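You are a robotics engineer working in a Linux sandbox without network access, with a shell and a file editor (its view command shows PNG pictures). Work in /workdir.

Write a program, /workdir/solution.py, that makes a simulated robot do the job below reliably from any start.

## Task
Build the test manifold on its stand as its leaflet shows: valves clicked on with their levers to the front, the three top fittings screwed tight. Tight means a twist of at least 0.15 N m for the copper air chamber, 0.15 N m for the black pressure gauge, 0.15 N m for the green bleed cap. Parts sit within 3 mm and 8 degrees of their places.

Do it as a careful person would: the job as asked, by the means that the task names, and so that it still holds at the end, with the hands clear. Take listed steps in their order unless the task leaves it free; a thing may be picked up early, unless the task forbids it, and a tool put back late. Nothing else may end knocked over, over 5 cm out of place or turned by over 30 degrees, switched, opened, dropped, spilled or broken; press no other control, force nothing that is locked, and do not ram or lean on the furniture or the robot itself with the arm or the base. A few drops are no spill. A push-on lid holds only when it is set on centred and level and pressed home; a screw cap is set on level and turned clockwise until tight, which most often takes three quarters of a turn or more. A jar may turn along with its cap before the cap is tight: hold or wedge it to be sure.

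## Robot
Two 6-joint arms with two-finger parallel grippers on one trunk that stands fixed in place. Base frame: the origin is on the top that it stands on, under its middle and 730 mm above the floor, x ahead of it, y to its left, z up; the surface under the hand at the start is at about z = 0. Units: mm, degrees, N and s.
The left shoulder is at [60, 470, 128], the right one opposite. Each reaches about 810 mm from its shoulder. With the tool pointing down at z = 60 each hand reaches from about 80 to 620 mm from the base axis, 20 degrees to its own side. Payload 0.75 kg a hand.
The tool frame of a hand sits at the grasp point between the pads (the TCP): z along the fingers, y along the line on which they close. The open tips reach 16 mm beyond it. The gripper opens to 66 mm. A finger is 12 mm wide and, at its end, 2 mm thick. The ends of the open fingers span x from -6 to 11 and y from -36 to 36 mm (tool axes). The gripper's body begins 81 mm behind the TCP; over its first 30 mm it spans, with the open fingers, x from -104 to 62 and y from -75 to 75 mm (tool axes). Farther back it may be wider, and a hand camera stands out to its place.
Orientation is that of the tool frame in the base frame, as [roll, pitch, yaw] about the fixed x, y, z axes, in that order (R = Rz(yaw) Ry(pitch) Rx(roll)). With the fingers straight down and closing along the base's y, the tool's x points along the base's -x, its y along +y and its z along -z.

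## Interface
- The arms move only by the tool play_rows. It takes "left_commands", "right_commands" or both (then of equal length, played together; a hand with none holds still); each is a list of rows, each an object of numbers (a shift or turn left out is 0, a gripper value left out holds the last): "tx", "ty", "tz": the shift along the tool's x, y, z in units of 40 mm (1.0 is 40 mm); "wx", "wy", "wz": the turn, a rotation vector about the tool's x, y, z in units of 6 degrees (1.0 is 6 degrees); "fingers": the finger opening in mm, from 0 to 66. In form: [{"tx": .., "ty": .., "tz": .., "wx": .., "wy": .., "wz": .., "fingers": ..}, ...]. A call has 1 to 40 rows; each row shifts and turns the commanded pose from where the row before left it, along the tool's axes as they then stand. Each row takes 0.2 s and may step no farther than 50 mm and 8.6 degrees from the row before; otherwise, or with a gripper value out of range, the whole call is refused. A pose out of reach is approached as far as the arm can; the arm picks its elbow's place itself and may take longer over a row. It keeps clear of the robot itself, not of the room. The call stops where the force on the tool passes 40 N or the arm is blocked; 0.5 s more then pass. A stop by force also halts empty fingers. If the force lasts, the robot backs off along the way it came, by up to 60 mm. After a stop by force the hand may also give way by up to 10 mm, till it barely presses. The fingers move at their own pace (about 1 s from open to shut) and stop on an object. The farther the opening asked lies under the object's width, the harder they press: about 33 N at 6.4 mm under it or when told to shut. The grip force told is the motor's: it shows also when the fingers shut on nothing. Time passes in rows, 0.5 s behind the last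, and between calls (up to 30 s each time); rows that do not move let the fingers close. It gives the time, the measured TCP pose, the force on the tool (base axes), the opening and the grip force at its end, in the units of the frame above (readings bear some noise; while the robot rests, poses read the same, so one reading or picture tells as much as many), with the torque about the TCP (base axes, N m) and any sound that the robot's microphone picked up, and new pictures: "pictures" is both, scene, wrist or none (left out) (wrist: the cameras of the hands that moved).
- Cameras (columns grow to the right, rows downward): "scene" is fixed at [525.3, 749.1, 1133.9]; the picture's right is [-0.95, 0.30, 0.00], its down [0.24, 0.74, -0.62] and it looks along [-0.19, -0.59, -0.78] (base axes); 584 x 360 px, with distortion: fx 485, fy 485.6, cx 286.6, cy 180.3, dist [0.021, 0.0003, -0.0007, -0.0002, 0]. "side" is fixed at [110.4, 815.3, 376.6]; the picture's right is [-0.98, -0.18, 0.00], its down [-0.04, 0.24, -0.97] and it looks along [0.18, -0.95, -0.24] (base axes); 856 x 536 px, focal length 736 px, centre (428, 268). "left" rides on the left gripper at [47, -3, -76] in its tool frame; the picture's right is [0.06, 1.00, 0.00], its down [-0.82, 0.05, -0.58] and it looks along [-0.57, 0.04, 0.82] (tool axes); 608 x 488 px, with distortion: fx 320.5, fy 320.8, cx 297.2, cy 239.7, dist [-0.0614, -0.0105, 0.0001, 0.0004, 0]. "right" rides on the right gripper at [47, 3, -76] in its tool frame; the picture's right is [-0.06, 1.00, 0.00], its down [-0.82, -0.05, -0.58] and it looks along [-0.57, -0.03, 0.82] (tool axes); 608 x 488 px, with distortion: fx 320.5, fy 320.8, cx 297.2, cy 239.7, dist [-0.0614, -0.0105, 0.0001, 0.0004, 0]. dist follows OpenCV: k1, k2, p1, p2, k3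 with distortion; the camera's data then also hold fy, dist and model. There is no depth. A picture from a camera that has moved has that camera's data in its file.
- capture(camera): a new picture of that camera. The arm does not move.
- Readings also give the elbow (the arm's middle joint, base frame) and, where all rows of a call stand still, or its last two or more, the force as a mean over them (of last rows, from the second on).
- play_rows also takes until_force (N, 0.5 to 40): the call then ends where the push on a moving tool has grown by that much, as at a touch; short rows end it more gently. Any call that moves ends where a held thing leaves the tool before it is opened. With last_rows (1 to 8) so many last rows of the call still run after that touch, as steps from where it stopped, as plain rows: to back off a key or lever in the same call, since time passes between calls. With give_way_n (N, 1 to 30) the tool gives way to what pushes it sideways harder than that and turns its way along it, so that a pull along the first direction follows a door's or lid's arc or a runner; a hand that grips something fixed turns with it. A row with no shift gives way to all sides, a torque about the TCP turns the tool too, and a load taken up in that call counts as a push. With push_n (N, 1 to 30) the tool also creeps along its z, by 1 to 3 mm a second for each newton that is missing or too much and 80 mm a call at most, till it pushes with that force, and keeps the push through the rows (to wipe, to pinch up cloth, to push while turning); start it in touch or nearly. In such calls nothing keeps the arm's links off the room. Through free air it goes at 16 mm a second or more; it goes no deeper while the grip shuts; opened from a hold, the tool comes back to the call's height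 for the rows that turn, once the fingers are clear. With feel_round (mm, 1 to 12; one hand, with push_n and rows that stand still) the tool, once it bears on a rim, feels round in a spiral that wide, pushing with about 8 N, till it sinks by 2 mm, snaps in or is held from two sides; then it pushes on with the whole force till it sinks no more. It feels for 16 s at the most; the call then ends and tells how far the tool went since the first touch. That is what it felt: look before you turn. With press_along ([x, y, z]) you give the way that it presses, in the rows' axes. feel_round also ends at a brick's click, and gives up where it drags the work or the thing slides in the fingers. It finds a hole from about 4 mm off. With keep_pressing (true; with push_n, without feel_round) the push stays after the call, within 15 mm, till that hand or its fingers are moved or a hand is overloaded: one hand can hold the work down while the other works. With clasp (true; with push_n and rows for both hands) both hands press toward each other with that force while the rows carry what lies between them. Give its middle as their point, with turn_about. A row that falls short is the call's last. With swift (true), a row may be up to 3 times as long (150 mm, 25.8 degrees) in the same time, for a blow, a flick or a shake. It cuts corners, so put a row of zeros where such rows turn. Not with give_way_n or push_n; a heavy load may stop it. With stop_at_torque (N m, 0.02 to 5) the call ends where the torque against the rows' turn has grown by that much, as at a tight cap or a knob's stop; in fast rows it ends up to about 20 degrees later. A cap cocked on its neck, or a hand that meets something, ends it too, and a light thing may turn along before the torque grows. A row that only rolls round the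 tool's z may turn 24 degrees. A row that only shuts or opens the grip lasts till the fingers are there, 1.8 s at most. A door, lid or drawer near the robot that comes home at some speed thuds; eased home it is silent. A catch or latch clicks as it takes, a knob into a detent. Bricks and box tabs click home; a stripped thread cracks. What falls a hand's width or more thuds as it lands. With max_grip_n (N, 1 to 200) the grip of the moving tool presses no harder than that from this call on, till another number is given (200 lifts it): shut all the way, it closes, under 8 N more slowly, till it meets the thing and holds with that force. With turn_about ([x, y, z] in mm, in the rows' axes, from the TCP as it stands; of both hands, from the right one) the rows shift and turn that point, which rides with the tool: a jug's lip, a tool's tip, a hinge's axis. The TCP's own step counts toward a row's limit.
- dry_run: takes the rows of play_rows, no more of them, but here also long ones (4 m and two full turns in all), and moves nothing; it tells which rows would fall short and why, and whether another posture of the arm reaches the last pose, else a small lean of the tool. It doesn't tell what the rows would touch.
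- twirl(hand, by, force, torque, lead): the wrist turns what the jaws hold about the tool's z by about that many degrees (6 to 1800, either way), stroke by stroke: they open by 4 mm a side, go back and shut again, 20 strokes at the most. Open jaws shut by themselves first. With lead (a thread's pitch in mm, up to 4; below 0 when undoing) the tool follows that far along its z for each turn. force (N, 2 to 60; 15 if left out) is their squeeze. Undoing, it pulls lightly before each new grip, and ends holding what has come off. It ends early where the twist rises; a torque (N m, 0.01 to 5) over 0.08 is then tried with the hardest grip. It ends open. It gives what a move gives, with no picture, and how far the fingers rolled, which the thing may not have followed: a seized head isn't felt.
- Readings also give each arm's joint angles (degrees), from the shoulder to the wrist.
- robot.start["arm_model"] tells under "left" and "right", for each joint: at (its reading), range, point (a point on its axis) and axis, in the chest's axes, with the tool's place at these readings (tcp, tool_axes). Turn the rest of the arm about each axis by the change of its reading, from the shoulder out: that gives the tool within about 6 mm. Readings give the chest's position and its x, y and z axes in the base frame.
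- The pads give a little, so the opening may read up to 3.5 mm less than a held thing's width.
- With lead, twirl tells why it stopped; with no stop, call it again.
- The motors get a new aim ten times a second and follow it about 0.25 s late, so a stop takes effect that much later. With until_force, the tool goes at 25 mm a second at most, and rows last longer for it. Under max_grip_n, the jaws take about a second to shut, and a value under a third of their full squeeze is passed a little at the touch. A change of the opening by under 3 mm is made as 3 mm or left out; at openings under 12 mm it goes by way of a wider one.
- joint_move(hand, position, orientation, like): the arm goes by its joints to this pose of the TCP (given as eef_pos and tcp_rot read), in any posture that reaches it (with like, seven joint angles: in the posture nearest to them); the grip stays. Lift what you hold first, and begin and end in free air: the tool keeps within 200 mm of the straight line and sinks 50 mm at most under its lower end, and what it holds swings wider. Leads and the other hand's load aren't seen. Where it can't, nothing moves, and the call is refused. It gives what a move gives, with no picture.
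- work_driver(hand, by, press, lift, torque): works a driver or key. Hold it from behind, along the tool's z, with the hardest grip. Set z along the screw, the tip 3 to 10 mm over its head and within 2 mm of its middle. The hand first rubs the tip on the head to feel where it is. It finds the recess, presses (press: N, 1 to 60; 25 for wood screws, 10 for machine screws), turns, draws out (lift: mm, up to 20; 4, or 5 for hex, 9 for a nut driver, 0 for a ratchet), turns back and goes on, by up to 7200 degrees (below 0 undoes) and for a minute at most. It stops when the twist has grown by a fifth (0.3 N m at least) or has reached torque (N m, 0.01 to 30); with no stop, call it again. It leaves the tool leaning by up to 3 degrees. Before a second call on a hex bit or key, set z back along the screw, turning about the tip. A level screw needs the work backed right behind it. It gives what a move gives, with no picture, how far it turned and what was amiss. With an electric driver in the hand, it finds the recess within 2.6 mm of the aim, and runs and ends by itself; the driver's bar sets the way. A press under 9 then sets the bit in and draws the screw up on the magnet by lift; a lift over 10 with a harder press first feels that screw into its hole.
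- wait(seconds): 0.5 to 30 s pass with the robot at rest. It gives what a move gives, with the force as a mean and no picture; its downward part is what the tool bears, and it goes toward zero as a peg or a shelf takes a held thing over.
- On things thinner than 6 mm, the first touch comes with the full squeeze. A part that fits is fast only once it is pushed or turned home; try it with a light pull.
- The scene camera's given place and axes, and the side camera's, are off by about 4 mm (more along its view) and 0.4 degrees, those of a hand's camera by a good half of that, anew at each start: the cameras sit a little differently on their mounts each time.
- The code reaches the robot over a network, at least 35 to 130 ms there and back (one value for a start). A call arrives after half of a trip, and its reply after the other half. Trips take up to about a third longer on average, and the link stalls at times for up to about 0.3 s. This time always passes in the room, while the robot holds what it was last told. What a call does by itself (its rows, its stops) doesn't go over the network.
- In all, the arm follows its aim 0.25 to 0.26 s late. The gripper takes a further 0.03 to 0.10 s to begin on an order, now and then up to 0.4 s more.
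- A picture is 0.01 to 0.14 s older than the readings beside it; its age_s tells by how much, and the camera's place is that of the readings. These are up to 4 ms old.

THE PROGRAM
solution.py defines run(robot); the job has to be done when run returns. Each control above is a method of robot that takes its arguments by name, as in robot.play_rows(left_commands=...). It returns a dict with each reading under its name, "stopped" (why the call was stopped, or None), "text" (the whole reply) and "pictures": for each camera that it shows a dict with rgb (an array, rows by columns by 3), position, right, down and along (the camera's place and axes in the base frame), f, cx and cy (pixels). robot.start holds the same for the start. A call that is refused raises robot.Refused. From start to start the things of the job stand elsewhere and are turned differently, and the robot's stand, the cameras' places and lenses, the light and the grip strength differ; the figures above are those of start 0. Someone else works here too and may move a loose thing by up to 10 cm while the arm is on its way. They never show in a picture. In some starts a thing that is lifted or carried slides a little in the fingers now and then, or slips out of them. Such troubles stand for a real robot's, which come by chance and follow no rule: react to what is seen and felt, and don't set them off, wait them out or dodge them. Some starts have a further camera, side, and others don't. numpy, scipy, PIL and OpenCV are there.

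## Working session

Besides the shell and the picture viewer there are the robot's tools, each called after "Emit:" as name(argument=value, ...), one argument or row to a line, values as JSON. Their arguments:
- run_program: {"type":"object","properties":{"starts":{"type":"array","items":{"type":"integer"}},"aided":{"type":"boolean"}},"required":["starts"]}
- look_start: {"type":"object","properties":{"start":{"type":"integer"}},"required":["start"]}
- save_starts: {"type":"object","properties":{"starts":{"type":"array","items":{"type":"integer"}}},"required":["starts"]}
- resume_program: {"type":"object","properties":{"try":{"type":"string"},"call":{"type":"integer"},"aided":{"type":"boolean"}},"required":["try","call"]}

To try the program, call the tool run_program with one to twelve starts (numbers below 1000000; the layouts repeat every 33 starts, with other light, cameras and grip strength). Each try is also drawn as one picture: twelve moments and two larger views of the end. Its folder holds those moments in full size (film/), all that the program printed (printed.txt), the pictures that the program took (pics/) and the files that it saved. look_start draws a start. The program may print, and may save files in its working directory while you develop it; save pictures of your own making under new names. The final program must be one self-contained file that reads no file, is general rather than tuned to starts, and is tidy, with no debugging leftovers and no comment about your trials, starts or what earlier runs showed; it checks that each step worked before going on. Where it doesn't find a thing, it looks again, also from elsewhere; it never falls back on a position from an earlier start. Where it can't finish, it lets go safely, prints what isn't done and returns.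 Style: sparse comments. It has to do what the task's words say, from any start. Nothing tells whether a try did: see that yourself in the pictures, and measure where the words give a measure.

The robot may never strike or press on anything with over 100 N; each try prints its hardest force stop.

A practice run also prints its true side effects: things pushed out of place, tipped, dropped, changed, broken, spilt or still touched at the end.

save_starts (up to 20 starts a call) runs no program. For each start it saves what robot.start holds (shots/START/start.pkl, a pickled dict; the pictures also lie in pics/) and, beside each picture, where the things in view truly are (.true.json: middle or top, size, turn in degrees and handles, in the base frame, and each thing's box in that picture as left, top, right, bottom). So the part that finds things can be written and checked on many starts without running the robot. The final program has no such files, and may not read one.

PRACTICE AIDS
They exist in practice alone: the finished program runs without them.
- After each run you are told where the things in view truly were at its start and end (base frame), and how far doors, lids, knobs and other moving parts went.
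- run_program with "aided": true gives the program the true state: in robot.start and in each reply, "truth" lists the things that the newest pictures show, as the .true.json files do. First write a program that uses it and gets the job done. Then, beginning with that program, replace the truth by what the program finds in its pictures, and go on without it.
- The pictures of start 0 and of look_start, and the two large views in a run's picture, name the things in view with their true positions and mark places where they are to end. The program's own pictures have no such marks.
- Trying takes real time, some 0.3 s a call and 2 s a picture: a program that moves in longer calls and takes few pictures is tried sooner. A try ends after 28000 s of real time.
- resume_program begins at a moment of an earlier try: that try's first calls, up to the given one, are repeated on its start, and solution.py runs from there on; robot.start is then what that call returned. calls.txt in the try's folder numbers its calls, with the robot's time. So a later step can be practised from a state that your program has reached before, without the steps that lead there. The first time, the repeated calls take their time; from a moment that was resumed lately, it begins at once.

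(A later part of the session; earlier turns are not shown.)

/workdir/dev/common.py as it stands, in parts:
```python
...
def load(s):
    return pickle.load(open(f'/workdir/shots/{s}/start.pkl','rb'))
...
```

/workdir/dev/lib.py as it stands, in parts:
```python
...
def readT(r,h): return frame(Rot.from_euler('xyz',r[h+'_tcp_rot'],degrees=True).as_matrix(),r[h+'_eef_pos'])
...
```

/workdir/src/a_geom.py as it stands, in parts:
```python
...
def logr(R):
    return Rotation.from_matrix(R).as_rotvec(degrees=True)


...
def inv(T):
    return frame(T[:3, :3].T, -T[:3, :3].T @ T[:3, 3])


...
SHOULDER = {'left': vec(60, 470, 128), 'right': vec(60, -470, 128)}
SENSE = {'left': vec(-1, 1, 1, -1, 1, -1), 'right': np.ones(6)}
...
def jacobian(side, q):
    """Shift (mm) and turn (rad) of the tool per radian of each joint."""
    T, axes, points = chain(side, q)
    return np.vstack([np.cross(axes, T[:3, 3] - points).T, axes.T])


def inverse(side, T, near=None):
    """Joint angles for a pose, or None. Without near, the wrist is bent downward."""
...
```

```bash
cd /workdir; cat src/a_geom.py src/b_shapes.py
```

```text
import itertools
import math

import cv2
import numpy as np
from scipy.spatial import ConvexHull
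from scipy.spatial.transform import Rotation

EX, EY, EZ = np.eye(3)
DOWN = np.diag([-1.0, 1.0, -1.0])


def vec(*a):
    return np.array(a, float)


def norm(v):
    return float(np.linalg.norm(v))


def unit(v):
    v = np.asarray(v, float)
    return v / np.maximum(np.linalg.norm(v, axis=-1, keepdims=True), 1e-9)


def rotv(w):
    """Rotation matrix of a rotation vector in degrees."""
    return cv2.Rodrigues(np.radians(np.asarray(w, float)))[0]


def logr(R):
    return Rotation.from_matrix(R).as_rotvec(degrees=True)


def rx(a):
    c, s = math.cos(math.radians(a)), math.sin(math.radians(a))
    return np.array([[1, 0, 0], [0, c, -s], [0, s, c]])


def ry(a):
    c, s = math.cos(math.radians(a)), math.sin(math.radians(a))
    return np.array([[c, 0, s], [0, 1, 0], [-s, 0, c]])


def rz(a):
    c, s = math.cos(math.radians(a)), math.sin(math.radians(a))
    return np.array([[c, -s, 0], [s, c, 0], [0, 0, 1]])


def frame(R=None, p=(0, 0, 0)):
    T = np.eye(4)
    if R is not None:
        T[:3, :3] = R
    T[:3, 3] = p
    return T


def inv(T):
    return frame(T[:3, :3].T, -T[:3, :3].T @ T[:3, 3])


def apply(T, X):
    return np.asarray(X, float) @ T[:3, :3].T + T[:3, 3]


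def shifted(T, d):
    return frame(T[:3, :3], T[:3, 3] + d)


def turned(T, w, about):
    """T turned by the rotation vector w (base axes) about a point."""
    R = rotv(w)
    return frame(R, about - R @ about) @ T


def angle(a, b):
    return math.degrees(math.atan2(norm(np.cross(a, b)), float(np.dot(a, b))))


def swing(a, b):
    """The least rotation vector that takes direction a to b."""
    c = np.cross(a, b)
    if norm(c) < 1e-9:
        c = np.cross(a, EX if abs(unit(a)[0]) < 0.9 else EY)
    return unit(c) * angle(a, b)


def wrap(a, period=360.0):
    return (a + period / 2) % period - period / 2


def apart(A, B):
    return norm(A[:3, 3] - B[:3, 3]), norm(logr(A[:3, :3].T @ B[:3, :3]))


def between(A, B, s):
    R = A[:3, :3] @ rotv(s * logr(A[:3, :3].T @ B[:3, :3]))
    return frame(R, A[:3, 3] + s * (B[:3, 3] - A[:3, 3]))


# ---------------------------------------------------------------- kinematics

SHOULDER = {'left': vec(60, 470, 128), 'right': vec(60, -470, 128)}
SENSE = {'left': vec(-1, 1, 1, -1, 1, -1), 'right': np.ones(6)}
UPPER, FOREARM, HAND = vec(59.5, 0, 300), 300.0, 199.8
Q_LOW, Q_HIGH = vec(-175, -104, 16, -175, -105, -175), vec(175, 70, 178, 175, 126, 175)


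def chain(side, q):
    """The tool's frame, and each joint's axis and a point on it."""
    R1 = rz(q[0])
    R2 = R1 @ ry(q[1])
    R3 = R2 @ ry(q[2])
    R4 = R3 @ rz(q[3])
    R5 = R4 @ ry(q[4])
    base = SHOULDER[side]
    elbow = base + R2 @ UPPER
    wrist = elbow + FOREARM * R3[:, 2]
    axes = np.array([EZ, R1[:, 1], R1[:, 1], R3[:, 2], R4[:, 1], R5[:, 2]])
    points = np.array([base, base, elbow, wrist, wrist, wrist])
    return frame(R5 @ rz(q[5]), wrist + HAND * R5[:, 2]), axes, points


def forward(side, q):
    return chain(side, q)[0]


def jacobian(side, q):
    """Shift (mm) and turn (rad) of the tool per radian of each joint."""
    T, axes, points = chain(side, q)
    return np.vstack([np.cross(axes, T[:3, 3] - points).T, axes.T])


def inverse(side, T, near=None):
    """Joint angles for a pose, or None. Without near, the wrist is bent downward."""
    R = T[:3, :3]
    w = T[:3, 3] - HAND * R[:, 2] - SHOULDER[side]
    r, upper = math.hypot(w[0], w[1]), math.hypot(UPPER[0], UPPER[2])
    c = (r * r + w[2] ** 2 - upper ** 2 - FOREARM ** 2) / (2 * upper * FOREARM)
    if abs(c) > 1:
        return None
    bend, offset = math.acos(c), math.atan2(UPPER[0], UPPER[2])
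    lean = math.atan2(r, w[2]) - math.atan2(FOREARM * math.sin(bend), upper + FOREARM * c)
    q = [math.degrees(a) for a in (math.atan2(w[1], w[0]), lean - offset, bend + offset)]
    M = (rz(q[0]) @ ry(q[1] + q[2])).T @ R
    wrist = np.degrees([math.atan2(M[1, 2], M[0, 2]), math.acos(min(1.0, max(-1.0, M[2, 2]))),
                        math.atan2(M[2, 1], -M[2, 0])])
    if near is not None:
        flipped = vec(wrap(wrist[0] + 180), -wrist[1], wrap(wrist[2] + 180))
        if np.abs(wrap(flipped - near[3:])).sum() < np.abs(wrap(wrist - near[3:])).sum():
            wrist = flipped
    return np.concatenate([q, wrist])


def slack(q):
    """Degrees left to the nearest joint limit."""
    return -1.0 if q is None else float(min((q - Q_LOW).min(), (Q_HIGH - q).min()))

# ---------------------------------------------------------------- shapes

PAINTS = ['wood', 'brass', 'copper', 'red', 'yellow', 'blue', 'green', 'dark', 'white', 'steel']
WOOD, BRASS, COPPER, RED, YELLOW, BLUE, GREEN, DARK, WHITE, STEEL = range(10)
HOLE, OPEN, HIDDEN = 10, 11, 12


def corners(x, y, z):
    return np.array(list(itertools.product(x, y, z)), float)


class Shape:
    """A union of cone frustums and convex blocks, which can be ray-cast and outlined."""

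    def __init__(self):
        self.rounds, self.blocks = [], []

    def lathe(self, profile, paint, at=(0, 0, 0), axis=EZ):
        group = len(self.rounds)
        for k, ((z0, r0), (z1, r1)) in enumerate(zip(profile, profile[1:])):
            self.rounds.append((np.add(at, z0 * axis), axis, z1 - z0, r0, r1, paint, group,
                                k == 0, k == len(profile) - 2))
        return self

    def rod(self, z0, z1, r, paint, at=(0, 0, 0), axis=EZ):
        return self.lathe([(z0, r), (z1, r)], paint, at, axis)

    def disc(self, z, r, paint, at=(0, 0, 0), axis=EZ):
        return self.rod(z - 0.03, z + 0.03, r, paint, at, axis)

    def block(self, points, paint):
        self.blocks.append((np.asarray(points, float), paint))
        return self

    def done(self):
        cols = [np.array(c) for c in zip(*self.rounds)] if self.rounds else [np.zeros(0)] * 7
        self.at, self.axis, self.h, self.r0, self.r1, self.paint, self.group = cols[:7]
        self.planes, self.creases, rims, cloud = [], [], [], []
        for at, axis, h, r0, r1, paint, _, first, last in self.rounds:
            u = unit(np.cross(axis, EX if abs(axis[0]) < 0.9 else EY))
            for z, r, sharp in ((0, r0, first and h > 0.1), (h, r1, last)):
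                a = np.linspace(0, 2 * np.pi, 16 if r < 6.9 else 28 if r < 19 else 48, endpoint=False)
                out = np.outer(np.cos(a), u) + np.outer(np.sin(a), np.cross(axis, u))
                cloud.append(at + z * axis + r * out[::2])
                if h > 0.1 or sharp:
                    rims.append((at + z * axis + r * out, np.cross(axis, out) * r * a[1]))
        for points, paint in self.blocks:
            hull = ConvexHull(points)
            eq = hull.equations
            self.planes.append((eq[np.unique(eq.round(3), axis=0, return_index=True)[1]], paint))
            cloud.append(points)
            edges = {tuple(sorted(np.delete(tri, k))) for i, tri in enumerate(hull.simplices)
                     for k, j in enumerate(hull.neighbors[i]) if eq[i, :3] @ eq[j, :3] < 0.9999}
            for i, j in sorted(edges):
                n = min(40, max(2, int(norm(points[j] - points[i]) / 3 + 0.37)))
                step = (points[j] - points[i]) / n
                rims.append((points[i] + np.outer(np.arange(n) + 0.5, step), np.tile(step, (n, 1))))
        self.rim_points = np.concatenate([r[0] for r in rims])
        self.rim_steps = np.concatenate([r[1] for r in rims])
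        self.cloud = np.concatenate(cloud)
        self.middle = (self.cloud.min(0) + self.cloud.max(0)) / 2
        self.radius = np.linalg.norm(self.cloud - self.middle, axis=1).max() + 1
        counts = np.where(self.h > 1, np.maximum(1, (self.h / 3 + 0.37).astype(int)), 0)
        self.flank = np.repeat(np.arange(len(counts)), counts)
        self.flank_count = counts[self.flank]
        self.flank_at = np.concatenate([(np.arange(n) + 0.5) / n for n in counts if n] or [[]])
        return self

    def outline(self, eye):
        """Points on all edges and on the round flanks' silhouettes, with their spacing vectors."""
        if not len(self.flank):
            return self.rim_points, self.rim_steps
        d = eye - self.at
        along = (d * self.axis).sum(1)
        across = d - along[:, None] * self.axis
        u = unit(across)
        far = np.maximum(np.linalg.norm(across, axis=1), 1e-6)
        c = np.clip((self.r0 + (self.r1 - self.r0) * along / self.h) / far, -1, 1)[:, None]
        points, steps, k = [self.rim_points], [self.rim_steps], self.flank
        for sign in (-1, 1):
            out = c * u + sign * np.sqrt(1 - c * c) * np.cross(self.axis, u)
            run = self.h[:, None] * self.axis + (self.r1 - self.r0)[:, None] * out
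            points.append((self.at + self.r0[:, None] * out)[k] + self.flank_at[:, None] * run[k])
            steps.append(run[k] / self.flank_count[:, None])
        return np.concatenate(points), np.concatenate(steps)

    def cast(self, eye, rays):
        """Range, paint and face number of what each unit ray meets first."""
        n = len(rays)
        best, paint, face = np.full(n, np.inf), np.full(n, OPEN), np.full(n, -1)
        with np.errstate(divide='ignore', invalid='ignore'):
            if self.rounds:
                d = eye - self.at
                oz, dz, k = (d * self.axis).sum(1), rays @ self.axis.T, (self.r1 - self.r0) / self.h
                r = self.r0 + k * oz
                a = 1 - dz * dz
                b = rays @ d.T - oz * dz
                c = (d * d).sum(1) - oz * oz
                A, B = a - (k * dz) ** 2, b - r * k * dz
                side = (-B - np.sqrt(B * B - A * (c - r * r))) / A
                z = oz + side * dz
                side = np.where((z >= 0) & (z <= self.h) & (side > 0), side, np.inf)
                end = (np.where(oz < 0, 0, self.h) - oz) / dz
                inside = a * end * end + 2 * b * end + c <= np.where(oz < 0, self.r0, self.r1) ** 2
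                end = np.where(inside & (end > 0) & ((oz < 0) | (oz > self.h)), end, np.inf)
                both = np.hstack([side, end])
                first = both.argmin(1)
                best = both[np.arange(n), first]
                met = np.isfinite(best)
                paint[met] = np.tile(self.paint, 2)[first[met]]
                face[met] = np.r_[self.group, self.group + 50][first[met]]
            for k, (planes, colour) in enumerate(self.planes):
                rate = rays @ planes[:, :3].T
                t = -(planes[:, :3] @ eye + planes[:, 3]) / rate
                enter = np.where(rate < 0, t, -np.inf)
                t0 = enter.max(1)
                met = (t0 > 0) & (t0 <= np.where(rate > 0, t, np.inf).min(1)) & (t0 < best)
                best[met], paint[met], face[met] = t0[met], colour, 100 + 30 * k + enter.argmax(1)[met]
        return best, paint, face
```

```bash
cd /workdir; cat src/c_paint.py src/d_photo.py; cat dev/common.py dev/lib.py
```

```text
# ---------------------------------------------------------------- paints

WOOD_TONE = vec(0.21, -0.35, 4.6)
TONE_LOW, TONE_STEP, TONE_CELLS = vec(-1.5, -1.7, -3.0), vec(0.04, 0.04, 0.25), (76, 76, 18)
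# paint, share, mean and spread of (log r/g, log b/g, log g) against the bare top, and the r-b correlation
TONES = [
    (WOOD, 6, 0.0, 0.0, -0.1, 0.05, 0.07, 0.45, -0.6),
    (WOOD, 1, 0.08, -0.1, -0.6, 0.06, 0.08, 0.5, -0.6),
    (BRASS, 1, 0.13, -0.6, -0.1, 0.08, 0.22, 0.6, -0.7),
    (COPPER, 1, 0.45, -0.4, -0.3, 0.15, 0.22, 0.6, -0.75),
    (RED, 1, 0.9, 0.15, -0.8, 0.2, 0.12, 0.5, -0.3),
    (YELLOW, 1, -0.02, -0.9, 0.5, 0.04, 0.25, 0.4, -0.3),
    (BLUE, 1, -0.8, 0.8, -0.2, 0.2, 0.1, 0.5, -0.7),
    (GREEN, 1, -0.8, -0.15, -0.1, 0.2, 0.12, 0.5, 0.5),
    (DARK, 2, -0.18, 0.3, -0.9, 0.06, 0.08, 0.55, -0.6),
    (WHITE, 2, -0.16, 0.28, 0.6, 0.05, 0.07, 0.3, -0.6),
    (STEEL, 1, -0.33, 0.43, -0.35, 0.05, 0.06, 0.4, -0.6),
]


def tone(rgb):
    g = np.log(rgb + 4)
    return np.stack([g[..., 0] - g[..., 1], g[..., 2] - g[..., 1], g[..., 1]], -1)


def tone_cell(t):
    i = np.clip((t - TONE_LOW) / TONE_STEP, 0, np.subtract(TONE_CELLS, 1)).astype(np.int32)
    return (i[..., 0] * TONE_CELLS[1] + i[..., 1]) * TONE_CELLS[2] + i[..., 2]


def wood_tone(rgb, start=None):
    """The tone of the bare top in a picture, as the mode next to the expected one."""
    t = tone(rgb[::6, ::6]).reshape(-1, 3)
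    first = mode = WOOD_TONE if start is None else start
    for width in (0.1, 0.07, 0.05, 0.05):
        w = np.exp(-0.5 * (((t - mode) / [width, 1.3 * width, 12 * width]) ** 2).sum(1))
        mode = (w @ t + 30 * first) / (w.sum() + 30)
    return mode


def paint_odds():
    t = TONE_LOW + (np.indices(TONE_CELLS).reshape(3, -1).T + 0.5) * TONE_STEP
    odds = np.zeros((len(t), HIDDEN + 1), np.float32)
    for paint, share, *row in TONES:
        d, rho = (t - row[:3]) / row[3:6], row[6]
        m = (d[:, 0] ** 2 - 2 * rho * d[:, 0] * d[:, 1] + d[:, 1] ** 2) / (1 - rho * rho) + d[:, 2] ** 2
        odds[:, paint] += share * (1 + m / 8) ** -5.5 / (np.prod(row[3:6]) * math.sqrt(1 - rho * rho))
    return odds / (odds.sum(1, keepdims=True) + 0.02)


ODDS = paint_odds()

# ---------------------------------------------------------------- pictures

class Photo:
    """A picture with its lens, its camera's pose and the paint odds of its pixels."""

    def __init__(self, shot, pose=None, level=None):
        self.rgb = np.asarray(shot['rgb'], np.float32)
        self.size = vec(*self.rgb.shape[1::-1])
        self.f = vec(shot['f'], shot.get('fy', shot['f']))
        self.centre = vec(shot['cx'], shot['cy'])
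        self.dist = np.asarray(shot.get('dist', np.zeros(5)), float)
        axes = np.linalg.svd(np.array([shot['right'], shot['down'], shot['along']], float).T)
        self.told = frame(axes[0] @ axes[2], shot['position'])
        self.pose = self.told if pose is None else pose
        self.soft = cv2.GaussianBlur(self.rgb, (0, 0), 0.7)
        self.wood = wood_tone(self.soft, level)

    def to_pixels(self, P):
        xy = P[..., :2] / np.maximum(P[..., 2:], 1.0)
        r2 = np.minimum((xy * xy).sum(-1, keepdims=True), 2.5)
        return xy * (1 + self.dist[0] * r2 + self.dist[1] * r2 * r2) * self.f + self.centre

    def project(self, X):
        return self.to_pixels(apply(inv(self.pose), X))

    def to_rays(self, uv):
        bent = (np.asarray(uv, float) - self.centre) / self.f
        xy = bent
        for _ in range(7):
            r2 = np.minimum((xy * xy).sum(-1, keepdims=True), 2.5)
            xy = bent / (1 + self.dist[0] * r2 + self.dist[1] * r2 * r2)
        return unit(np.concatenate([xy, np.ones_like(xy[..., :1])], -1))

    def on_plane(self, uv, z):
        d = self.to_rays(uv) @ self.pose[:3, :3].T
        return self.pose[:3, 3] + d * (z - self.pose[2, 3]) / np.minimum(d[..., 2:], -1e-3)

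    def within(self, uv, margin=2):
        return ((uv > margin) & (uv < self.size - 1 - margin)).all(-1)

    def colours(self, uv):
        uv = uv.astype(np.float32)
        return cv2.remap(self.soft, uv[..., 0], uv[..., 1], cv2.INTER_LINEAR, borderMode=cv2.BORDER_REPLICATE)

    def cells(self, rgb):
        return tone_cell(tone(rgb) - self.wood)

    def cast(self, scene, rays, skip=None):
        """As Shape.cast, over (shape, pose) pairs and in camera axes; also gives the pair's index."""
        n = len(rays)
        best, paint, face, owner = np.full(n, np.inf), np.full(n, OPEN), np.full(n, -1), np.full(n, -1)
        for k, (shape, T) in enumerate(scene):
            view = inv(T) @ self.pose
            to = apply(inv(view), shape.middle)
            near = np.flatnonzero((rays @ to) * np.abs(rays @ to) > to @ to - shape.radius ** 2) \
                if norm(to) > shape.radius else np.arange(n)
            if len(near) and k != skip:
                t, p, f = shape.cast(view[:3, 3], rays[near] @ view[:3, :3].T)
                met = t < best[near]
                i = near[met]
                best[i], paint[i], face[i], owner[i] = t[met], p[met], f[met] + 1000 * k, k
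        return best, paint, face, owner

    def contour(self, scene, k):
        """The visible edge points of scene[k], with their normals and the paints on both sides."""
        shape, T = scene[k]
        M = inv(self.pose) @ T
        X, steps = shape.outline(inv(M)[:3, 3])
        P = apply(M, X)
        uv = self.to_pixels(P)
        run = self.to_pixels(P + 0.01 * steps @ M[:3, :3].T) - uv
        i = np.flatnonzero((P[:, 2] > 25) & self.within(uv, 3) & (np.abs(run).sum(1) > 0.002))
        far = np.linalg.norm(P[i], axis=1)
        i = i[self.cast(scene, P[i] / far[:, None])[0] > far - 0.4]
        normal = unit(run[i])[:, ::-1] * [1, -1]
        reach, paint, face, owner = (a.reshape(2, -1) for a in self.cast(
            scene, self.to_rays(np.concatenate([uv[i] - 0.9 * normal, uv[i] + 0.9 * normal]))))
        behind = reach > np.linalg.norm(P[i], axis=1) + 3
        paint = np.where((paint == HIDDEN) & behind, OPEN, paint)
        own = (owner == k).any(0) & (face[0] != face[1]) & (paint != HIDDEN).all(0)
        i = i[own]
        return {'index': i, 'X': X[i], 'uv': uv[i], 'normal': normal[own], 'paint': paint[:, own],
                'weight': np.minimum(1.0, np.linalg.norm(run[i], axis=1) * 100 / 4)}

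    def match(self, c, reach):
        """Finds each contour point's edge along its normal: adds 'offset' (pixels) and 'trust'."""
        n, half = len(c['uv']), int(reach) + 4
        if not n:
            return dict(c, offset=np.zeros(0), trust=np.zeros(0))
        t, rows = np.arange(-half, half + 1), np.arange(n)
        line = c['uv'][:, None] + t[None, :, None] * c['normal'][:, None]
        along = 0.8 * c['normal'][:, None, ::-1] * [1, -1]
        rgb = (self.colours(line + along) + self.colours(line - along)) / 2
        cell = self.cells(rgb)
        pa, pb = (ODDS[cell, p[:, None]] for p in c['paint'])
        pa, pb = (np.where(p[:, None] == OPEN, 1 - y, x) for p, x, y in zip(c['paint'], (pa, pb), (pb, pa)))

        def mean3(x, start):
            return sum(x[:, start + j:len(t) - 7 + start + j] for j in range(3)) / 3

        step = np.maximum(mean3(pa, 0) + mean3(pa, 1) - 2 * mean3(pa, 4), 0) / 2 * 0.5 \
            + np.maximum(mean3(pb, 4) + mean3(pb, 5) - 2 * mean3(pb, 1), 0) / 2 * 0.5
        flat = np.log(rgb + 12)
        slope = np.diff(flat, axis=1)
        grey = slope.mean(2, keepdims=True)
        sharp = np.sqrt((grey[..., 0] ** 2 + 4 * ((slope - grey) ** 2).sum(2)))[:, 3:-3]
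        plain = (c['paint'][0] == c['paint'][1]) | (c['paint'] == HOLE).any(0)
        step = np.where(plain[:, None], 0.35, step)
        mid = t[3:-4] + 0.5
        score = step * sharp / (sharp + 0.1) * np.exp(-0.35 * (mid / reach) ** 2)
        best = score.argmax(1) + 3
        jump = rgb[rows, best + 3] + rgb[rows, best + 2] - rgb[rows, best - 1] - rgb[rows, best - 2]
        rate = (np.diff(rgb, axis=1) * unit(jump)[:, None]).sum(2)
        peak = best - 1 + np.stack([rate[rows, best + j] for j in (-1, 0, 1)]).argmax(0)
        low, top, high = (rate[rows, peak + j] for j in (-1, 0, 1))
        fine = np.clip(0.5 * (high - low) / np.maximum(2 * top - low - high, 1e-3), -0.5, 0.5)
        trust = np.clip((score.max(1) - 0.1) / 0.3, 0, 1) * np.where(plain, 1.0 * (reach < 4.5), 1.0)
        return dict(c, offset=t[peak] + 0.5 + fine, trust=trust, plain=plain)

    def gradient(self, X, normal):
        """Pixels moved along each normal per mm that the points X move."""
        P = apply(inv(self.pose), X)
        uv = self.to_pixels(P)
        g = [((self.to_pixels(P + 0.05 * e) - uv) * normal).sum(1) / 0.05 for e in np.eye(3)]
        return np.stack(g, 1) @ self.pose[:3, :3].T, uv

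import pickle, json, numpy as np, cv2, glob, os
def load(s):
    return pickle.load(open(f'/workdir/shots/{s}/start.pkl','rb'))
def truth(s):
    T={}
    out=[]
    for f in sorted(glob.glob(f'/workdir/shots/{s}/pics/*.true.json')):
        for t in json.load(open(f))['things']:
            k=(t['name'],tuple(t['centre']))
            if k not in T:
                T[k]=t; out.append(t)
    return out
def save(name,rgb):
    cv2.imwrite('/workdir/v/'+name+'.png',cv2.cvtColor(np.ascontiguousarray(rgb),cv2.COLOR_RGB2BGR))
def up(rgb,k):
    return cv2.resize(rgb,None,fx=k,fy=k,interpolation=cv2.INTER_CUBIC)
def mosaic(ims,n):
    h=max(i.shape[0] for i in ims); w=max(i.shape[1] for i in ims)
    r=(len(ims)+n-1)//n
    M=np.zeros((h*r,w*n,3),np.uint8)
    for k,i in enumerate(ims):
        M[k//n*h:k//n*h+i.shape[0],k%n*w:k%n*w+i.shape[1]]=i
    return M
from scipy.spatial.transform import Rotation as Rot
np.set_printoptions(suppress=True,precision=2,linewidth=200)
def camK(p):
    K=np.array([[p['f'],0,p['cx']],[0,p.get('fy',p['f']),p['cy']],[0,0,1.]])
    return K,np.array(p.get('dist',np.zeros(5)),float)
def camT(p):
    return np.array([p['right'],p['down'],p['along']],float).T,np.array(p['position'],float)
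def proj(p,X,T=None):
    R,t=T if T is not None else camT(p)
    Y=(np.asarray(X,float)-t)@R
    K,d=camK(p)
    z=np.maximum(Y[...,2],1e-3)
    x=Y[...,0]/z;y=Y[...,1]/z;r2=np.minimum(x*x+y*y,2.5)
    k=1+d[0]*r2+d[1]*r2*r2
    return np.stack([K[0,0]*(x*k+2*d[2]*x*y+d[3]*(r2+2*x*x))+K[0,2],K[1,1]*(y*k+d[2]*(r2+2*y*y)+2*d[3]*x*y)+K[1,2]],-1)
def warp(p,o,u,v,w,h,T=None):
    I,J=np.meshgrid(np.arange(w),np.arange(h))
    X=np.array(o,float)+I[...,None]*np.array(u,float)+J[...,None]*np.array(v,float)
    m=proj(p,X,T).astype(np.float32)
    return cv2.remap(p['rgb'],m[...,0],m[...,1],cv2.INTER_CUBIC)
def calpics(s):
    st,L=pickle.load(open(f'/workdir/runs/005_start{s}/log.pkl','rb'))
    return [(h,r,r['pictures'][h],q1-q0) for h,q0,q1,r in L if h!='scene' and r.get('pictures') and h in r['pictures']]
import glob as _g
from common import *
for _f in sorted(_g.glob('/workdir/src/[a-y]_*.py')): exec(compile(open(_f).read(),_f,'exec'))
PAL=np.array([(120,90,60),(200,160,0),(255,110,30),(255,0,0),(255,255,0),(0,60,255),(0,200,0),(0,0,0),(255,255,255),(90,140,170),(255,0,255),(128,128,128),(60,0,60)],np.float32)
def classes(ph): return (ODDS[ph.cells(ph.soft)]@PAL).astype(np.uint8)
def readT(r,h): return frame(Rot.from_euler('xyz',r[h+'_tcp_rot'],degrees=True).as_matrix(),r[h+'_eef_pos'])
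def overlay(ph,scene,k=2,ks=None,reach=3,gain=None):
    im=up(np.clip(ph.rgb*(gain or 125/np.exp(ph.wood[2])),0,255).astype(np.uint8),k)
    for i in (range(len(scene)) if ks is None else ks):
        c=ph.match(ph.contour(scene,i),reach)
        for u,o,t in zip(c['uv'],c['offset'],c['trust']):
            cv2.circle(im,tuple(int(x) for x in((u+.5)*k-.5)*16),14,(0,255,0) if t>.3 and abs(o)<1.2 else (255,0,255) if t>.3 else (0,255,255),-1,cv2.LINE_AA,4)
    return im
```

```bash
cd /workdir; cat dev/parts_dims.py dev/calib.py; cat dev/dims.json; cat dev/exp_head.py
```

```text
from calib import *
def hexa(r,z,y,ph=0): return [(r*math.cos(math.radians(a+ph)),y+r*math.sin(math.radians(a+ph)),zz) for a in range(0,360,60) for zz in z]
def make(d):
    g=type('D',(),d);o={}
    s=Shape().block(corners((-g.sx,g.sx),(-g.sy,g.sy),(0,12)),STEEL)
    for y,c in((g.pitch,RED),(0,YELLOW),(-g.pitch,BLUE)):
        s.block(hexa(g.nr,(11.9,g.nz),y,g.nph),BRASS).rod(g.nz,g.uz,g.ur,COPPER,(0,y,0)).disc(12.1,g.dr,c,(g.dx,y,0))
    for k in(1,-1): s.block(corners((-g.ex,g.ex),(k*g.sy,k*g.ey),(0,g.ez)),STEEL).rod(g.ez,g.bz,g.br,WHITE,(0,k*g.by,0))
    o['stand']=s.done()
    for n,c in(('red',RED),('yellow',YELLOW),('blue',BLUE)):
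        o[n]=Shape().rod(-35,g.v0,g.vr,BRASS).rod(g.v1,35,g.vr,BRASS).lathe([(g.v0,g.vr1),(g.v2,g.vR),(g.v3,g.vR),(g.v1,g.vr1)],c).block(corners((g.l0,g.l1),(-g.ly,g.ly),(g.lz0,g.lz1)),c).rod(15,g.l0,3,HOLE,axis=EX).disc(35,g.vb,HOLE).disc(-35,g.vb,HOLE).done()
    o['pipe']=Shape().rod(-50,50,g.pr,COPPER).disc(50,g.pb,HOLE).disc(-50,g.pb,HOLE).done()
    o['cup']=Shape().rod(-50,g.cupz,g.cupr,WOOD).done()
    o['sleeve']=Shape().rod(-g.fz,g.fz,g.fr,DARK).disc(g.fz,g.fb,HOLE).disc(-g.fz,g.fb,HOLE).done()
    s=Shape().rod(-g.hl,g.hl,g.hr,BRASS,(0,0,g.hz),EX)
    for x in(-g.pitch,0,g.pitch): s.rod(-32,g.hz,g.hs,BRASS,(x,0,0)).rod(g.hz,g.hz1,g.hb,BRASS,(x,0,0)).rod(g.hz1,g.hz2,g.hn,BRASS,(x,0,0)).disc(-32,8.5,HOLE,(x,0,0))
    o['header']=s.done()
    o['gauge']=Shape().rod(-19,g.g0,g.gn,BRASS).rod(g.g0,19,g.gr,DARK).disc(19.1,g.gf,WHITE).disc(-19,7.5,HOLE).done()
    o['cap']=Shape().rod(-14,g.c0,g.cn,BRASS).lathe([(g.c0,g.cr),(g.c1,g.cr),(14,g.cr1)],GREEN).disc(-14,7.5,HOLE).done()
    o['chamber']=Shape().rod(-38.5,g.a0,g.an,BRASS).lathe([(g.a0,g.ar0),(g.a1,g.ar),(g.a2,g.ar),(g.a3,g.ar3),(g.a4,g.ar4)],COPPER).disc(-38.5,7.5,HOLE).done()
    P=np.array([[8.4,0,16.1],[8.4,2.2,16.1],[-1.5,0,16.3],[-1.5,2.2,16.3],[18.5,4,-33],[17.5,22.4,-30],[-24.4,6.3,-47],[-24,22,-40]])
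    for s in (1,-1): o['f%d'%s]=Shape().block((P+(P-P.mean(0))*[.1,.1,.03])*[1,s,1],HIDDEN).rod(3,26,15,HIDDEN,(20,0,-53),s*EY).block(corners((-25,24),(3*s,26*s),(-75,-46)),HIDDEN).done()
    return o
DIMS=dict(sx=40,sy=110,pitch=80,nr=14,nz=26,nph=0,uz=44,ur=7.5,dr=6,dx=-28,ex=10,ey=130,ez=4,bz=7,br=4,by=121,
 v0=-14,v1=14,vr=12,vr1=13.5,v2=-7,v3=7,vR=16,l0=22,l1=29,ly=6,lz0=-9,lz1=27,vb=8.5,pr=8,pb=6.8,cupz=-33,cupr=13,fz=27,fr=17,fb=9.5,
 hl=100,hr=13,hz=0,hs=12,hz1=18,hb=10,hz2=32,hn=6.5,g0=-3,gn=11,gr=25,gf=23,c0=0,cn=11,cr=15,c1=12,cr1=13,a0=-22,an=11.5,ar0=11.5,a1=-16,ar=13.5,a2=26,a3=34,ar3=10.5,a4=38.5,ar4=4)
if os.path.exists('dims.json'): DIMS.update(json.load(open('dims.json')))
NM={'black pressure gauge':'gauge','blue shut-off valve':'blue','red shut-off valve':'red','yellow shut-off valve':'yellow','brass header':'header','copper air chamber':'chamber','foam pipe sleeve':'sleeve','green bleed cap':'cap','copper pipe':'pipe'}
def mount(st,h):
    ph=Photo(st['pictures'][h]);M=inv(readT(st,h))@ph.told
    P=np.array([[8.4,0,16.1],[8.4,2.2,16.1],[-1.5,0,16.3],[-1.5,2.2,16.3],[18.5,4,-33],[17.5,22.4,-30],[-24.4,6.3,-47],[-24,22,-40]])
    S={}
    for s in(1,-1):
        S['f%d'%s]=Shape().block(P*[1,s,1],DARK).done();S['b%d'%s]=Shape().rod(3,26,15,HIDDEN,(20,0,-53),s*EY).block(corners((-25,24),(3*s,26*s),(-75,-46)),HIDDEN).done()
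    it=[(n+str(s),None,frame(None,(0,s*33,0)),n=='f') for s in(1,-1) for n in 'fb']
    return calib([(ph,0,it)],lambda d:S,{},{},[M],[2,2,2,.25,.25,.25],[],[],[14,14,10,8,6,4,3,3],False)[1][0]
if __name__=='__main__':
    views=[];cams=[];bodies=[];bsig=[];meta=[];bn=[]
    for s,xy in((10,(360,-91)),(23,(364,-98)),(28,(372,-86))):
        it=[('stand',len(bodies),np.eye(4),True)];bodies.append(frame(None,(*xy,0)));bsig.append([6,6,.01,.01,.01,2]);bn.append('stand')
        for t in truth(s):
            n=NM.get(t['name'])
            if n and t['tilt']==0:
                T=frame(rz(t['yaw']),t['centre'])
                if n in('red','blue','yellow'): T=T@frame(rz(-90))@frame(None,(-6.5,0,0))
                it.append((n,len(bodies),np.eye(4),True))
                if n=='pipe': it.append(('cup',len(bodies),np.eye(4),False))
                bodies.append(T);bsig.append([.5,.5,.3,.1,.1,.5] if n not in('red','blue','yellow') else [2,2,.3,.1,.1,5]);bn.append(n)
        M={h:mount(load(s),h) for h in SHOULDER}
        for h,r,p,dq in calpics(s):
            cams.append(readT(r,h)@M[h]);meta.append((s,h,{k:v for k,v in r.items() if k!='pictures'},dq,M[h]))
            views.append([Photo(p),len(cams)-1,it,inv(M[h])])
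    ds={k:3 for k in DIMS if k[0]!='a'};ds.update(nph=20,cupz=0,cupr=0,pitch=.3)
    def attach():
        return [(v[0],v[1],v[2]+[('f%d'%s,None,cams[v[1]]@v[3]@frame(None,(0,33*s,0)),False) for s in(1,-1)]) for v in views]
    if os.path.exists('cal.pkl'): cams=pickle.load(open('cal.pkl','rb'))[1]
    else:
        for k in range(2):
            for i,v in enumerate(attach()):
                S=make(DIMS) if i==0 else S
                cams[i]=calib([(v[0],0,v[2])],lambda d:S,{},{},[cams[i]],[8,8,8,2,2,2],bodies[:0],[],[] ,False)[1][0] if 0 else calib([(v[0],0,[(n,None,(bodies[b]@T if b is not None else T),f) for n,b,T,f in v[2]])],lambda d:S,{},{},[cams[i]],[8,8,8,2,2,2],[],[],[[30,24,18,14],[10,7,5]][k],False)[1][0]
    d,cams,b2,stat,sd=calib(attach(),make,DIMS,ds,cams,[10,10,10,3,3,3],bodies,bsig,[8,6,5,4,3,3])
    json.dump({k:round(float(v),2) for k,v in d.items()},open('dims.json','w'))
    pickle.dump((meta,cams,stat,sd,b2,bn),open('cal.pkl','wb'))
    print([round(a/max(b,1),1) for a,b in stat])
    for n,a,b in zip(bn,bodies,b2):
        if n in('stand','blue','header'): print(n,b[:3,3],b[:3,3]-a[:3,3],logr(b[:3,:3]))
    S=make(d);A=attach()
    save('a',mosaic([overlay(v[0],[(S[n],(b2[b]@T if b is not None else T)) for n,b,T,_ in v[2]],2)[:600,200:1100] for v in [A[i] for i in (14,20,72+35,144+3)]],2))
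from lib import *
def calib(views,make,dims,dsig,cams,csig,bodies,bsig,reaches,verbose=True,freeze=0):
    """views: list of (photo, cam index, [(shape name, body index or None, local T, fit?)]); cams: list of 4x4; bodies list of 4x4"""
    names=[k for k in dims if dsig.get(k,0)>0];nd=len(names);d0=dict(dims);dims=dict(dims)
    c0=[c.copy() for c in cams];b0=[b.copy() for b in bodies];cams=list(cams);bodies=list(bodies)
    N=nd+6*len(cams)+6*len(bodies)
    for it,reach in enumerate(reaches):
        S=make(dims);dS=[make({**dims,k:dims[k]+.01}) for k in names] if it>=freeze else []
        H=np.zeros((N,N));g=np.zeros(N);E=[];stat=[]
        for ph,ci,items in views:
            ph.pose=cams[ci]
            scene=[(S[n],(bodies[b] if b is not None else np.eye(4))@T) for n,b,T,_ in items]
            good=0;tot=0
            for k,(n,b,_,fit) in enumerate(items):
                if not fit: continue
                c=ph.match(ph.contour(scene,k),reach)
                if len(c['X'])<3: continue
                T=scene[k][1];X=apply(T,c['X']);G,uv=ph.gradient(X,c['normal']);r=c['offset']
                J=np.zeros((len(X),N));eye=(inv(T)@ph.pose)[:3,3];base=S[n].outline(eye)[0]
                for j,s in enumerate(dS):
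                    o=s[n].outline(eye)[0]
                    if len(o)==len(base): J[:,j]=(((o-base)[c['index']]@T[:3,:3].T)*G).sum(1)/.01
                a=nd+6*ci;J[:,a:a+3]=-G;J[:,a+3:a+6]=-np.cross(X-ph.pose[:3,3],G)*np.pi/180
                if b is not None:
                    a=nd+6*len(cams)+6*b;J[:,a:a+3]=G;J[:,a+3:a+6]=np.cross(X-bodies[b][:3,3],G)*np.pi/180
                sc=max(.8,reach/2.5);w=c['weight']*c['trust']/(1+(r/sc)**2)**2/sc**2*np.where(c['plain'],.3,1)
                nz=np.flatnonzero(np.abs(J).sum(0));Jn=J[:,nz]
                H[np.ix_(nz,nz)]+=Jn.T@(Jn*w[:,None]);g[nz]+=Jn.T@(w*r)
                m=~c['plain'];good+=((np.abs(r)<1.2)&(c['trust']>.3))[m].sum();tot+=m.sum();E+=list(r[c['trust']>.5])
            stat.append((good,tot))
        sig=np.r_[[dsig[k] for k in names],np.tile(csig,len(cams)),np.ravel(bsig) if len(bodies) else []]
        dev=np.r_[[dims[k]-d0[k] for k in names],np.ravel([np.r_[a[:3,3]-b[:3,3],logr(a[:3,:3]@b[:3,:3].T)] for a,b in zip(cams+bodies,c0+b0)])]
        C=np.linalg.inv(H+np.diag(1/sig**2));x=C@(g-dev/sig**2)
        for j,k in enumerate(names): dims[k]+=x[j]
        al=cams+bodies
        for j in range(len(al)):
            d=x[nd+6*j:nd+6*j+6];al[j]=frame(rotv(d[3:])@al[j][:3,:3],al[j][:3,3]+d[:3])
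        cams=al[:len(cams)];bodies=al[len(cams):]
        if verbose: print(it,reach,'med',np.median(np.abs(E)).round(2),'inl',round(sum(s[0] for s in stat)/sum(s[1] for s in stat),3))
    for ph,ci,_ in views: ph.pose=cams[ci]
    if nd: print(' '.join('%s=%.1f(%.1f)'%(k,dims[k],C[j,j]**.5) for j,k in enumerate(names)))
    return dims,cams,bodies,stat,np.sqrt(np.diag(C))[nd:].reshape(-1,6)
{"sx": 38.75, "sy": 109.79, "pitch": 80.06, "nr": 13.95, "nz": 29.61, "nph": 0.02, "uz": 48.85, "ur": 7.5, "dr": 6.86, "dx": -28.3, "ex": 11.11, "ey": 131.73, "ez": 4.77, "bz": 6.4, "br": 4.78, "by": 122.11, "v0": -15.2, "v1": 15.2, "vr": 13.3, "vr1": 13.27, "v2": -10.36, "v3": 5.94, "vR": 15.92, "l0": 21.47, "l1": 28.69, "ly": 6.49, "lz0": -8.14, "lz1": 26.44, "vb": 9.16, "pr": 7.58, "pb": 6.65, "cupz": -33.0, "cupr": 13.0, "fz": 27.02, "fr": 16.84, "fb": 9.19, "hl": 99.58, "hr": 12.63, "hz": 1.98, "hs": 13.07, "hz1": 20.26, "hb": 10.27, "hz2": 32.05, "hn": 5.12, "g0": -1.01, "gn": 11.35, "gr": 24.73, "gf": 22.2, "c0": 0.92, "cn": 11.23, "cr": 15.11, "c1": 10.66, "cr1": 13.52, "a0": -22.0, "an": 11.5, "ar0": 11.5, "a1": -16.0, "ar": 13.5, "a2": 26.0, "a3": 34.0, "ar3": 10.5, "a4": 38.5, "ar4": 4.0}import pickle, time
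def read(r,h):
    return frame(Rotation.from_euler('xyz',r[h+'_tcp_rot'],degrees=True).as_matrix(),r[h+'_eef_pos'])
def to_rows(path):
    out=[]
    for A,B in zip(path,path[1:]):
        D=inv(A)@B; t=D[:3,3]/40; w=logr(D[:3,:3])/6
        out.append(dict(tx=t[0],ty=t[1],tz=t[2],wx=w[0],wy=w[1],wz=w[2]))
    return out
CORN=np.array([[x,y,z] for x in(-104,62) for y in(-75,75) for z in(-81,-130)]+[[0,36,16],[0,-36,16]])
def safe(h,q):
    if slack(q)<8 or abs(q[4])<20: return False
    T=forward(h,q);X=apply(T,CORN)
    return X[:,2].min()>(135 if X[:,1].max()>150 else 105) and (X[:,0]-np.minimum(X[:,2],265)*0.6).max()<540 and np.hypot(X[:,0]+20,X[:,1]).min()>130
def run(robot):
    log=[];r=robot.start
    rng=np.random.default_rng(int(abs(r['left_eef_pos'][0])*10))
    cmd={h:frame(DOWN,read(r,h)[:3,3]) for h in SHOULDER}
    def go(h,q1,pic='none'):
        nonlocal r
        q0=inverse(h,cmd[h]);n=1
        while True:
            P=[forward(h,q0+(q1-q0)*s) for s in np.linspace(0,1,n+1)]
            if all(apart(a,b)[0]<45 and apart(a,b)[1]<8.2 for a,b in zip(P,P[1:])):break
            n+=1
        rw=to_rows(P)
        for i in range(0,len(rw),40):
            r=robot.play_rows(**{h+'_commands':rw[i:i+40]},pictures='none')
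            if r['stopped'] or 'reach' in r['text']: print(r['text'])
        cmd[h]=P[-1]
        r=robot.play_rows(**{h+'_commands':[{}]},pictures=pic)
        log.append((h,q0,q1,r))
```

View /workdir/start0/pics/000_scene.png

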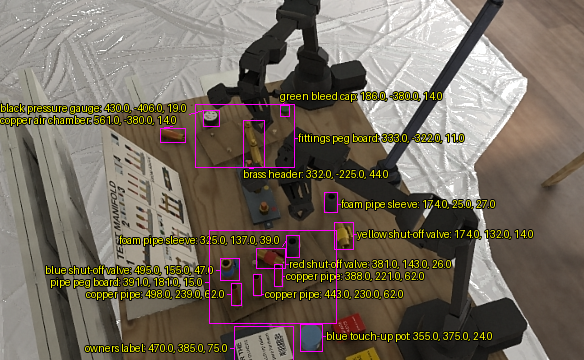

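View /workdir/start0/pics/000_side.png

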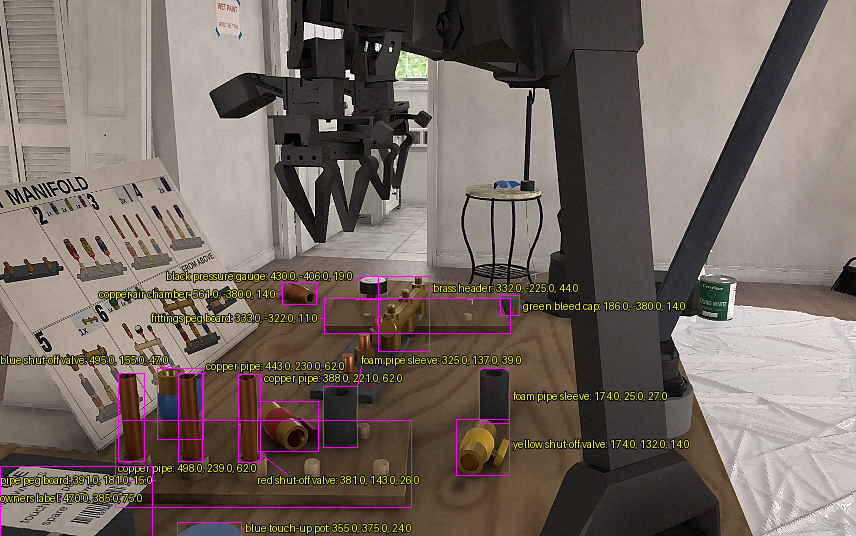

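```bash
cd /workdir/dev; cat > armfit.py <<'EOF'
from lib import *
meta,cams,stat,sd,b2,bn=pickle.load(open('cal.pkl','rb'))
D=[]
for (s,h,r,dq,M),c,st,d in zip(meta,cams,stat,sd):
    if st[0]/max(st[1],1)<0.5 or st[0]<60: continue
    q=np.delete(r[h+'_joint angles'],2)*SENSE[h]
    Tr=readT(r,h);q=inverse(h,Tr,q)
    Tt=c@inv(M)
    e=np.r_[Tt[:3,3]-Tr[:3,3],np.radians(logr(Tt[:3,:3]@Tr[:3,:3].T))]
    dqe=np.degrees(np.linalg.solve(jacobian(h,q),e))
    D.append((s,h,q,dq,e,dqe,d,Tr,Tt))
pickle.dump(D,open('arm.pkl','wb'))
for s in (10,23,28):
    for h in SHOULDER:
        A=np.array([d[5] for d in D if d[0]==s and d[1]==h]);E=np.array([d[4] for d in D if d[0]==s and d[1]==h])
        print(s,h,len(A),'dq mean',A.mean(0),'sd',A.std(0),' pos',E[:,:3].mean(0),E[:,:3].std(0))
print(np.median([d[6] for d in D],0))
for d in D:
    if d[0]==23 and d[1]=='right': print(d[2].round(0),np.sign(d[3]),d[5])
EOF
python armfit.py
```

```text
10 left 34 dq mean [ 0.39 -1.12  1.48 -1.86 -1.64  4.87] sd [0.25 0.36 0.86 0.42 0.5  0.65]  pos [-1.03 -0.61  2.7 ] [2.34 1.42 2.9 ]
10 right 35 dq mean [-0.91  0.75 -1.22  0.78  2.15 -0.18] sd [0.24 0.71 1.24 0.33 0.59 0.72]  pos [ 1.9  -4.48  1.46] [1.32 2.47 1.72]
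23 left 35 dq mean [ 0.77 -0.01 -0.28 -2.12  0.47  1.74] sd [0.23 0.33 0.58 0.33 0.41 0.26]  pos [0.87 1.04 2.96] [2.56 1.32 3.9 ]
23 right 19 dq mean [-2.69 -0.26  0.19  4.95  0.9   2.46] sd [1.56 0.45 0.41 0.88 0.89 1.67]  pos [ 0.27 -3.93  2.25] [3.71 4.65 6.6 ]
28 left 31 dq mean [-0.54 -2.31  3.16 -1.08 -4.27  2.34] sd [0.46 2.37 4.49 0.62 2.47 1.28]  pos [-4.54 -4.53  5.49] [5.5  4.01 3.3 ]
28 right 27 dq mean [ 1.52  0.33 -0.39 -3.41 -0.32  3.79] sd [0.18 0.28 0.3  0.29 0.31 0.31]  pos [ 0.55  2.96 -0.53] [2.68 3.66 5.2 ]
[0.79 0.62 0.61 0.12 0.15 0.07]
[  35.   39.   50.   12.   97. -122.] [-1.  1. -1.  1.  1. -1.] [-1.91 -0.16 -0.05  4.43  0.99  3.26]
[45. 22. 82. 33. 71. 53.] [ 1. -1.  1.  1. -1.  1.] [-2.13 -0.42  0.19  4.72  1.23  3.14]
[ -1. -18. 109.  33. 113.  18.] [-1. -1.  1.  1.  1.  1.] [-2.5   0.8  -0.55  4.17  1.23  2.87]
[ 39. -13. 110.  28.  78.  21.] [ 1.  1.  1. -1. -1.  1.] [-2.57 -0.24 -0.09  4.71  1.35  2.93]
[ 42.  40.  48.   9.  99. -54.] [ 1.  1. -1. -1.  1. -1.] [-1.87 -0.43  0.48  4.48  0.64  3.36]
[ 65. -49. 154. -66.  30. -78.] [ 1. -1.  1. -1. -1. -1.] [-3.11 -0.5  -0.49  7.   -0.55  0.44]
[ 65. -12. 108. -33.  99. -38.] [-1.  1. -1.  1.  1.  1.] [-2.2  -0.2  -0.1   4.41  0.54  3.17]
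[ 60.  11.  73. -33.  97. -87.] [-1.  1. -1.  1. -1. -1.] [-2.12 -0.71  0.6   4.71  0.21  3.47]
[ 61.   3. 117. -66.  41. -72.] [-1.  1. -1. -1. -1. -1.] [-2.19 -0.57  0.23  5.22 -0.13  2.8 ]
[ 67.  -5. 115. -38.  64. -44.] [ 1. -1. -1.  1.  1.  1.] [-1.82 -0.62  0.27  4.51  0.54  3.41]
[24.  6. 87. 35. 93. 70.] [-1. -1.  1.  1.  1.  1.] [-2.58  0.28 -0.32  4.77  1.45  3.01]
[ 30.  36.  60.  29. 119.  22.] [ 1.  1. -1. -1.  1. -1.] [-2.02  0.16 -0.19  4.38  1.14  3.37]
[ -9. -22. 134.  75.  79.  74.] [-1. -1.  1.  1. -1.  1.] [-3.53  0.64  0.68  4.67  2.54  1.31]
[ 10. -66. 147.  30.  77.  21.] [-1. -1.  1.  1.  1.  1.] [-9.04 -0.12  0.39  7.7   3.43 -3.7 ]
[ 37.  -7. 117.  31.  56.  72.] [ 1.  1. -1.  1. -1.  1.] [-2.72 -0.59  0.82  5.44  0.63  1.5 ]
[ 39.  10.  90. -13.  92. -65.] [ 1.  1. -1. -1. -1. -1.] [-1.96 -0.21  0.1   4.35  0.52  3.31]
[ 58.   9.  75. -27.  94. -71.] [ 1.  1. -1. -1.  1. -1.] [-2.07 -0.91  0.96  4.66 -0.03  3.53]
[  44.   21.   76.  -14.   86. -116.] [-1.  1.  1.  1. -1. -1.] [-2.06 -0.29  0.17  4.59  0.51  3.22]
[ 51. -15. 111.  12.  69.  98.] [ 1. -1.  1.  1. -1.  1.] [-2.68 -0.8   0.47  5.07  0.83  2.36]
```

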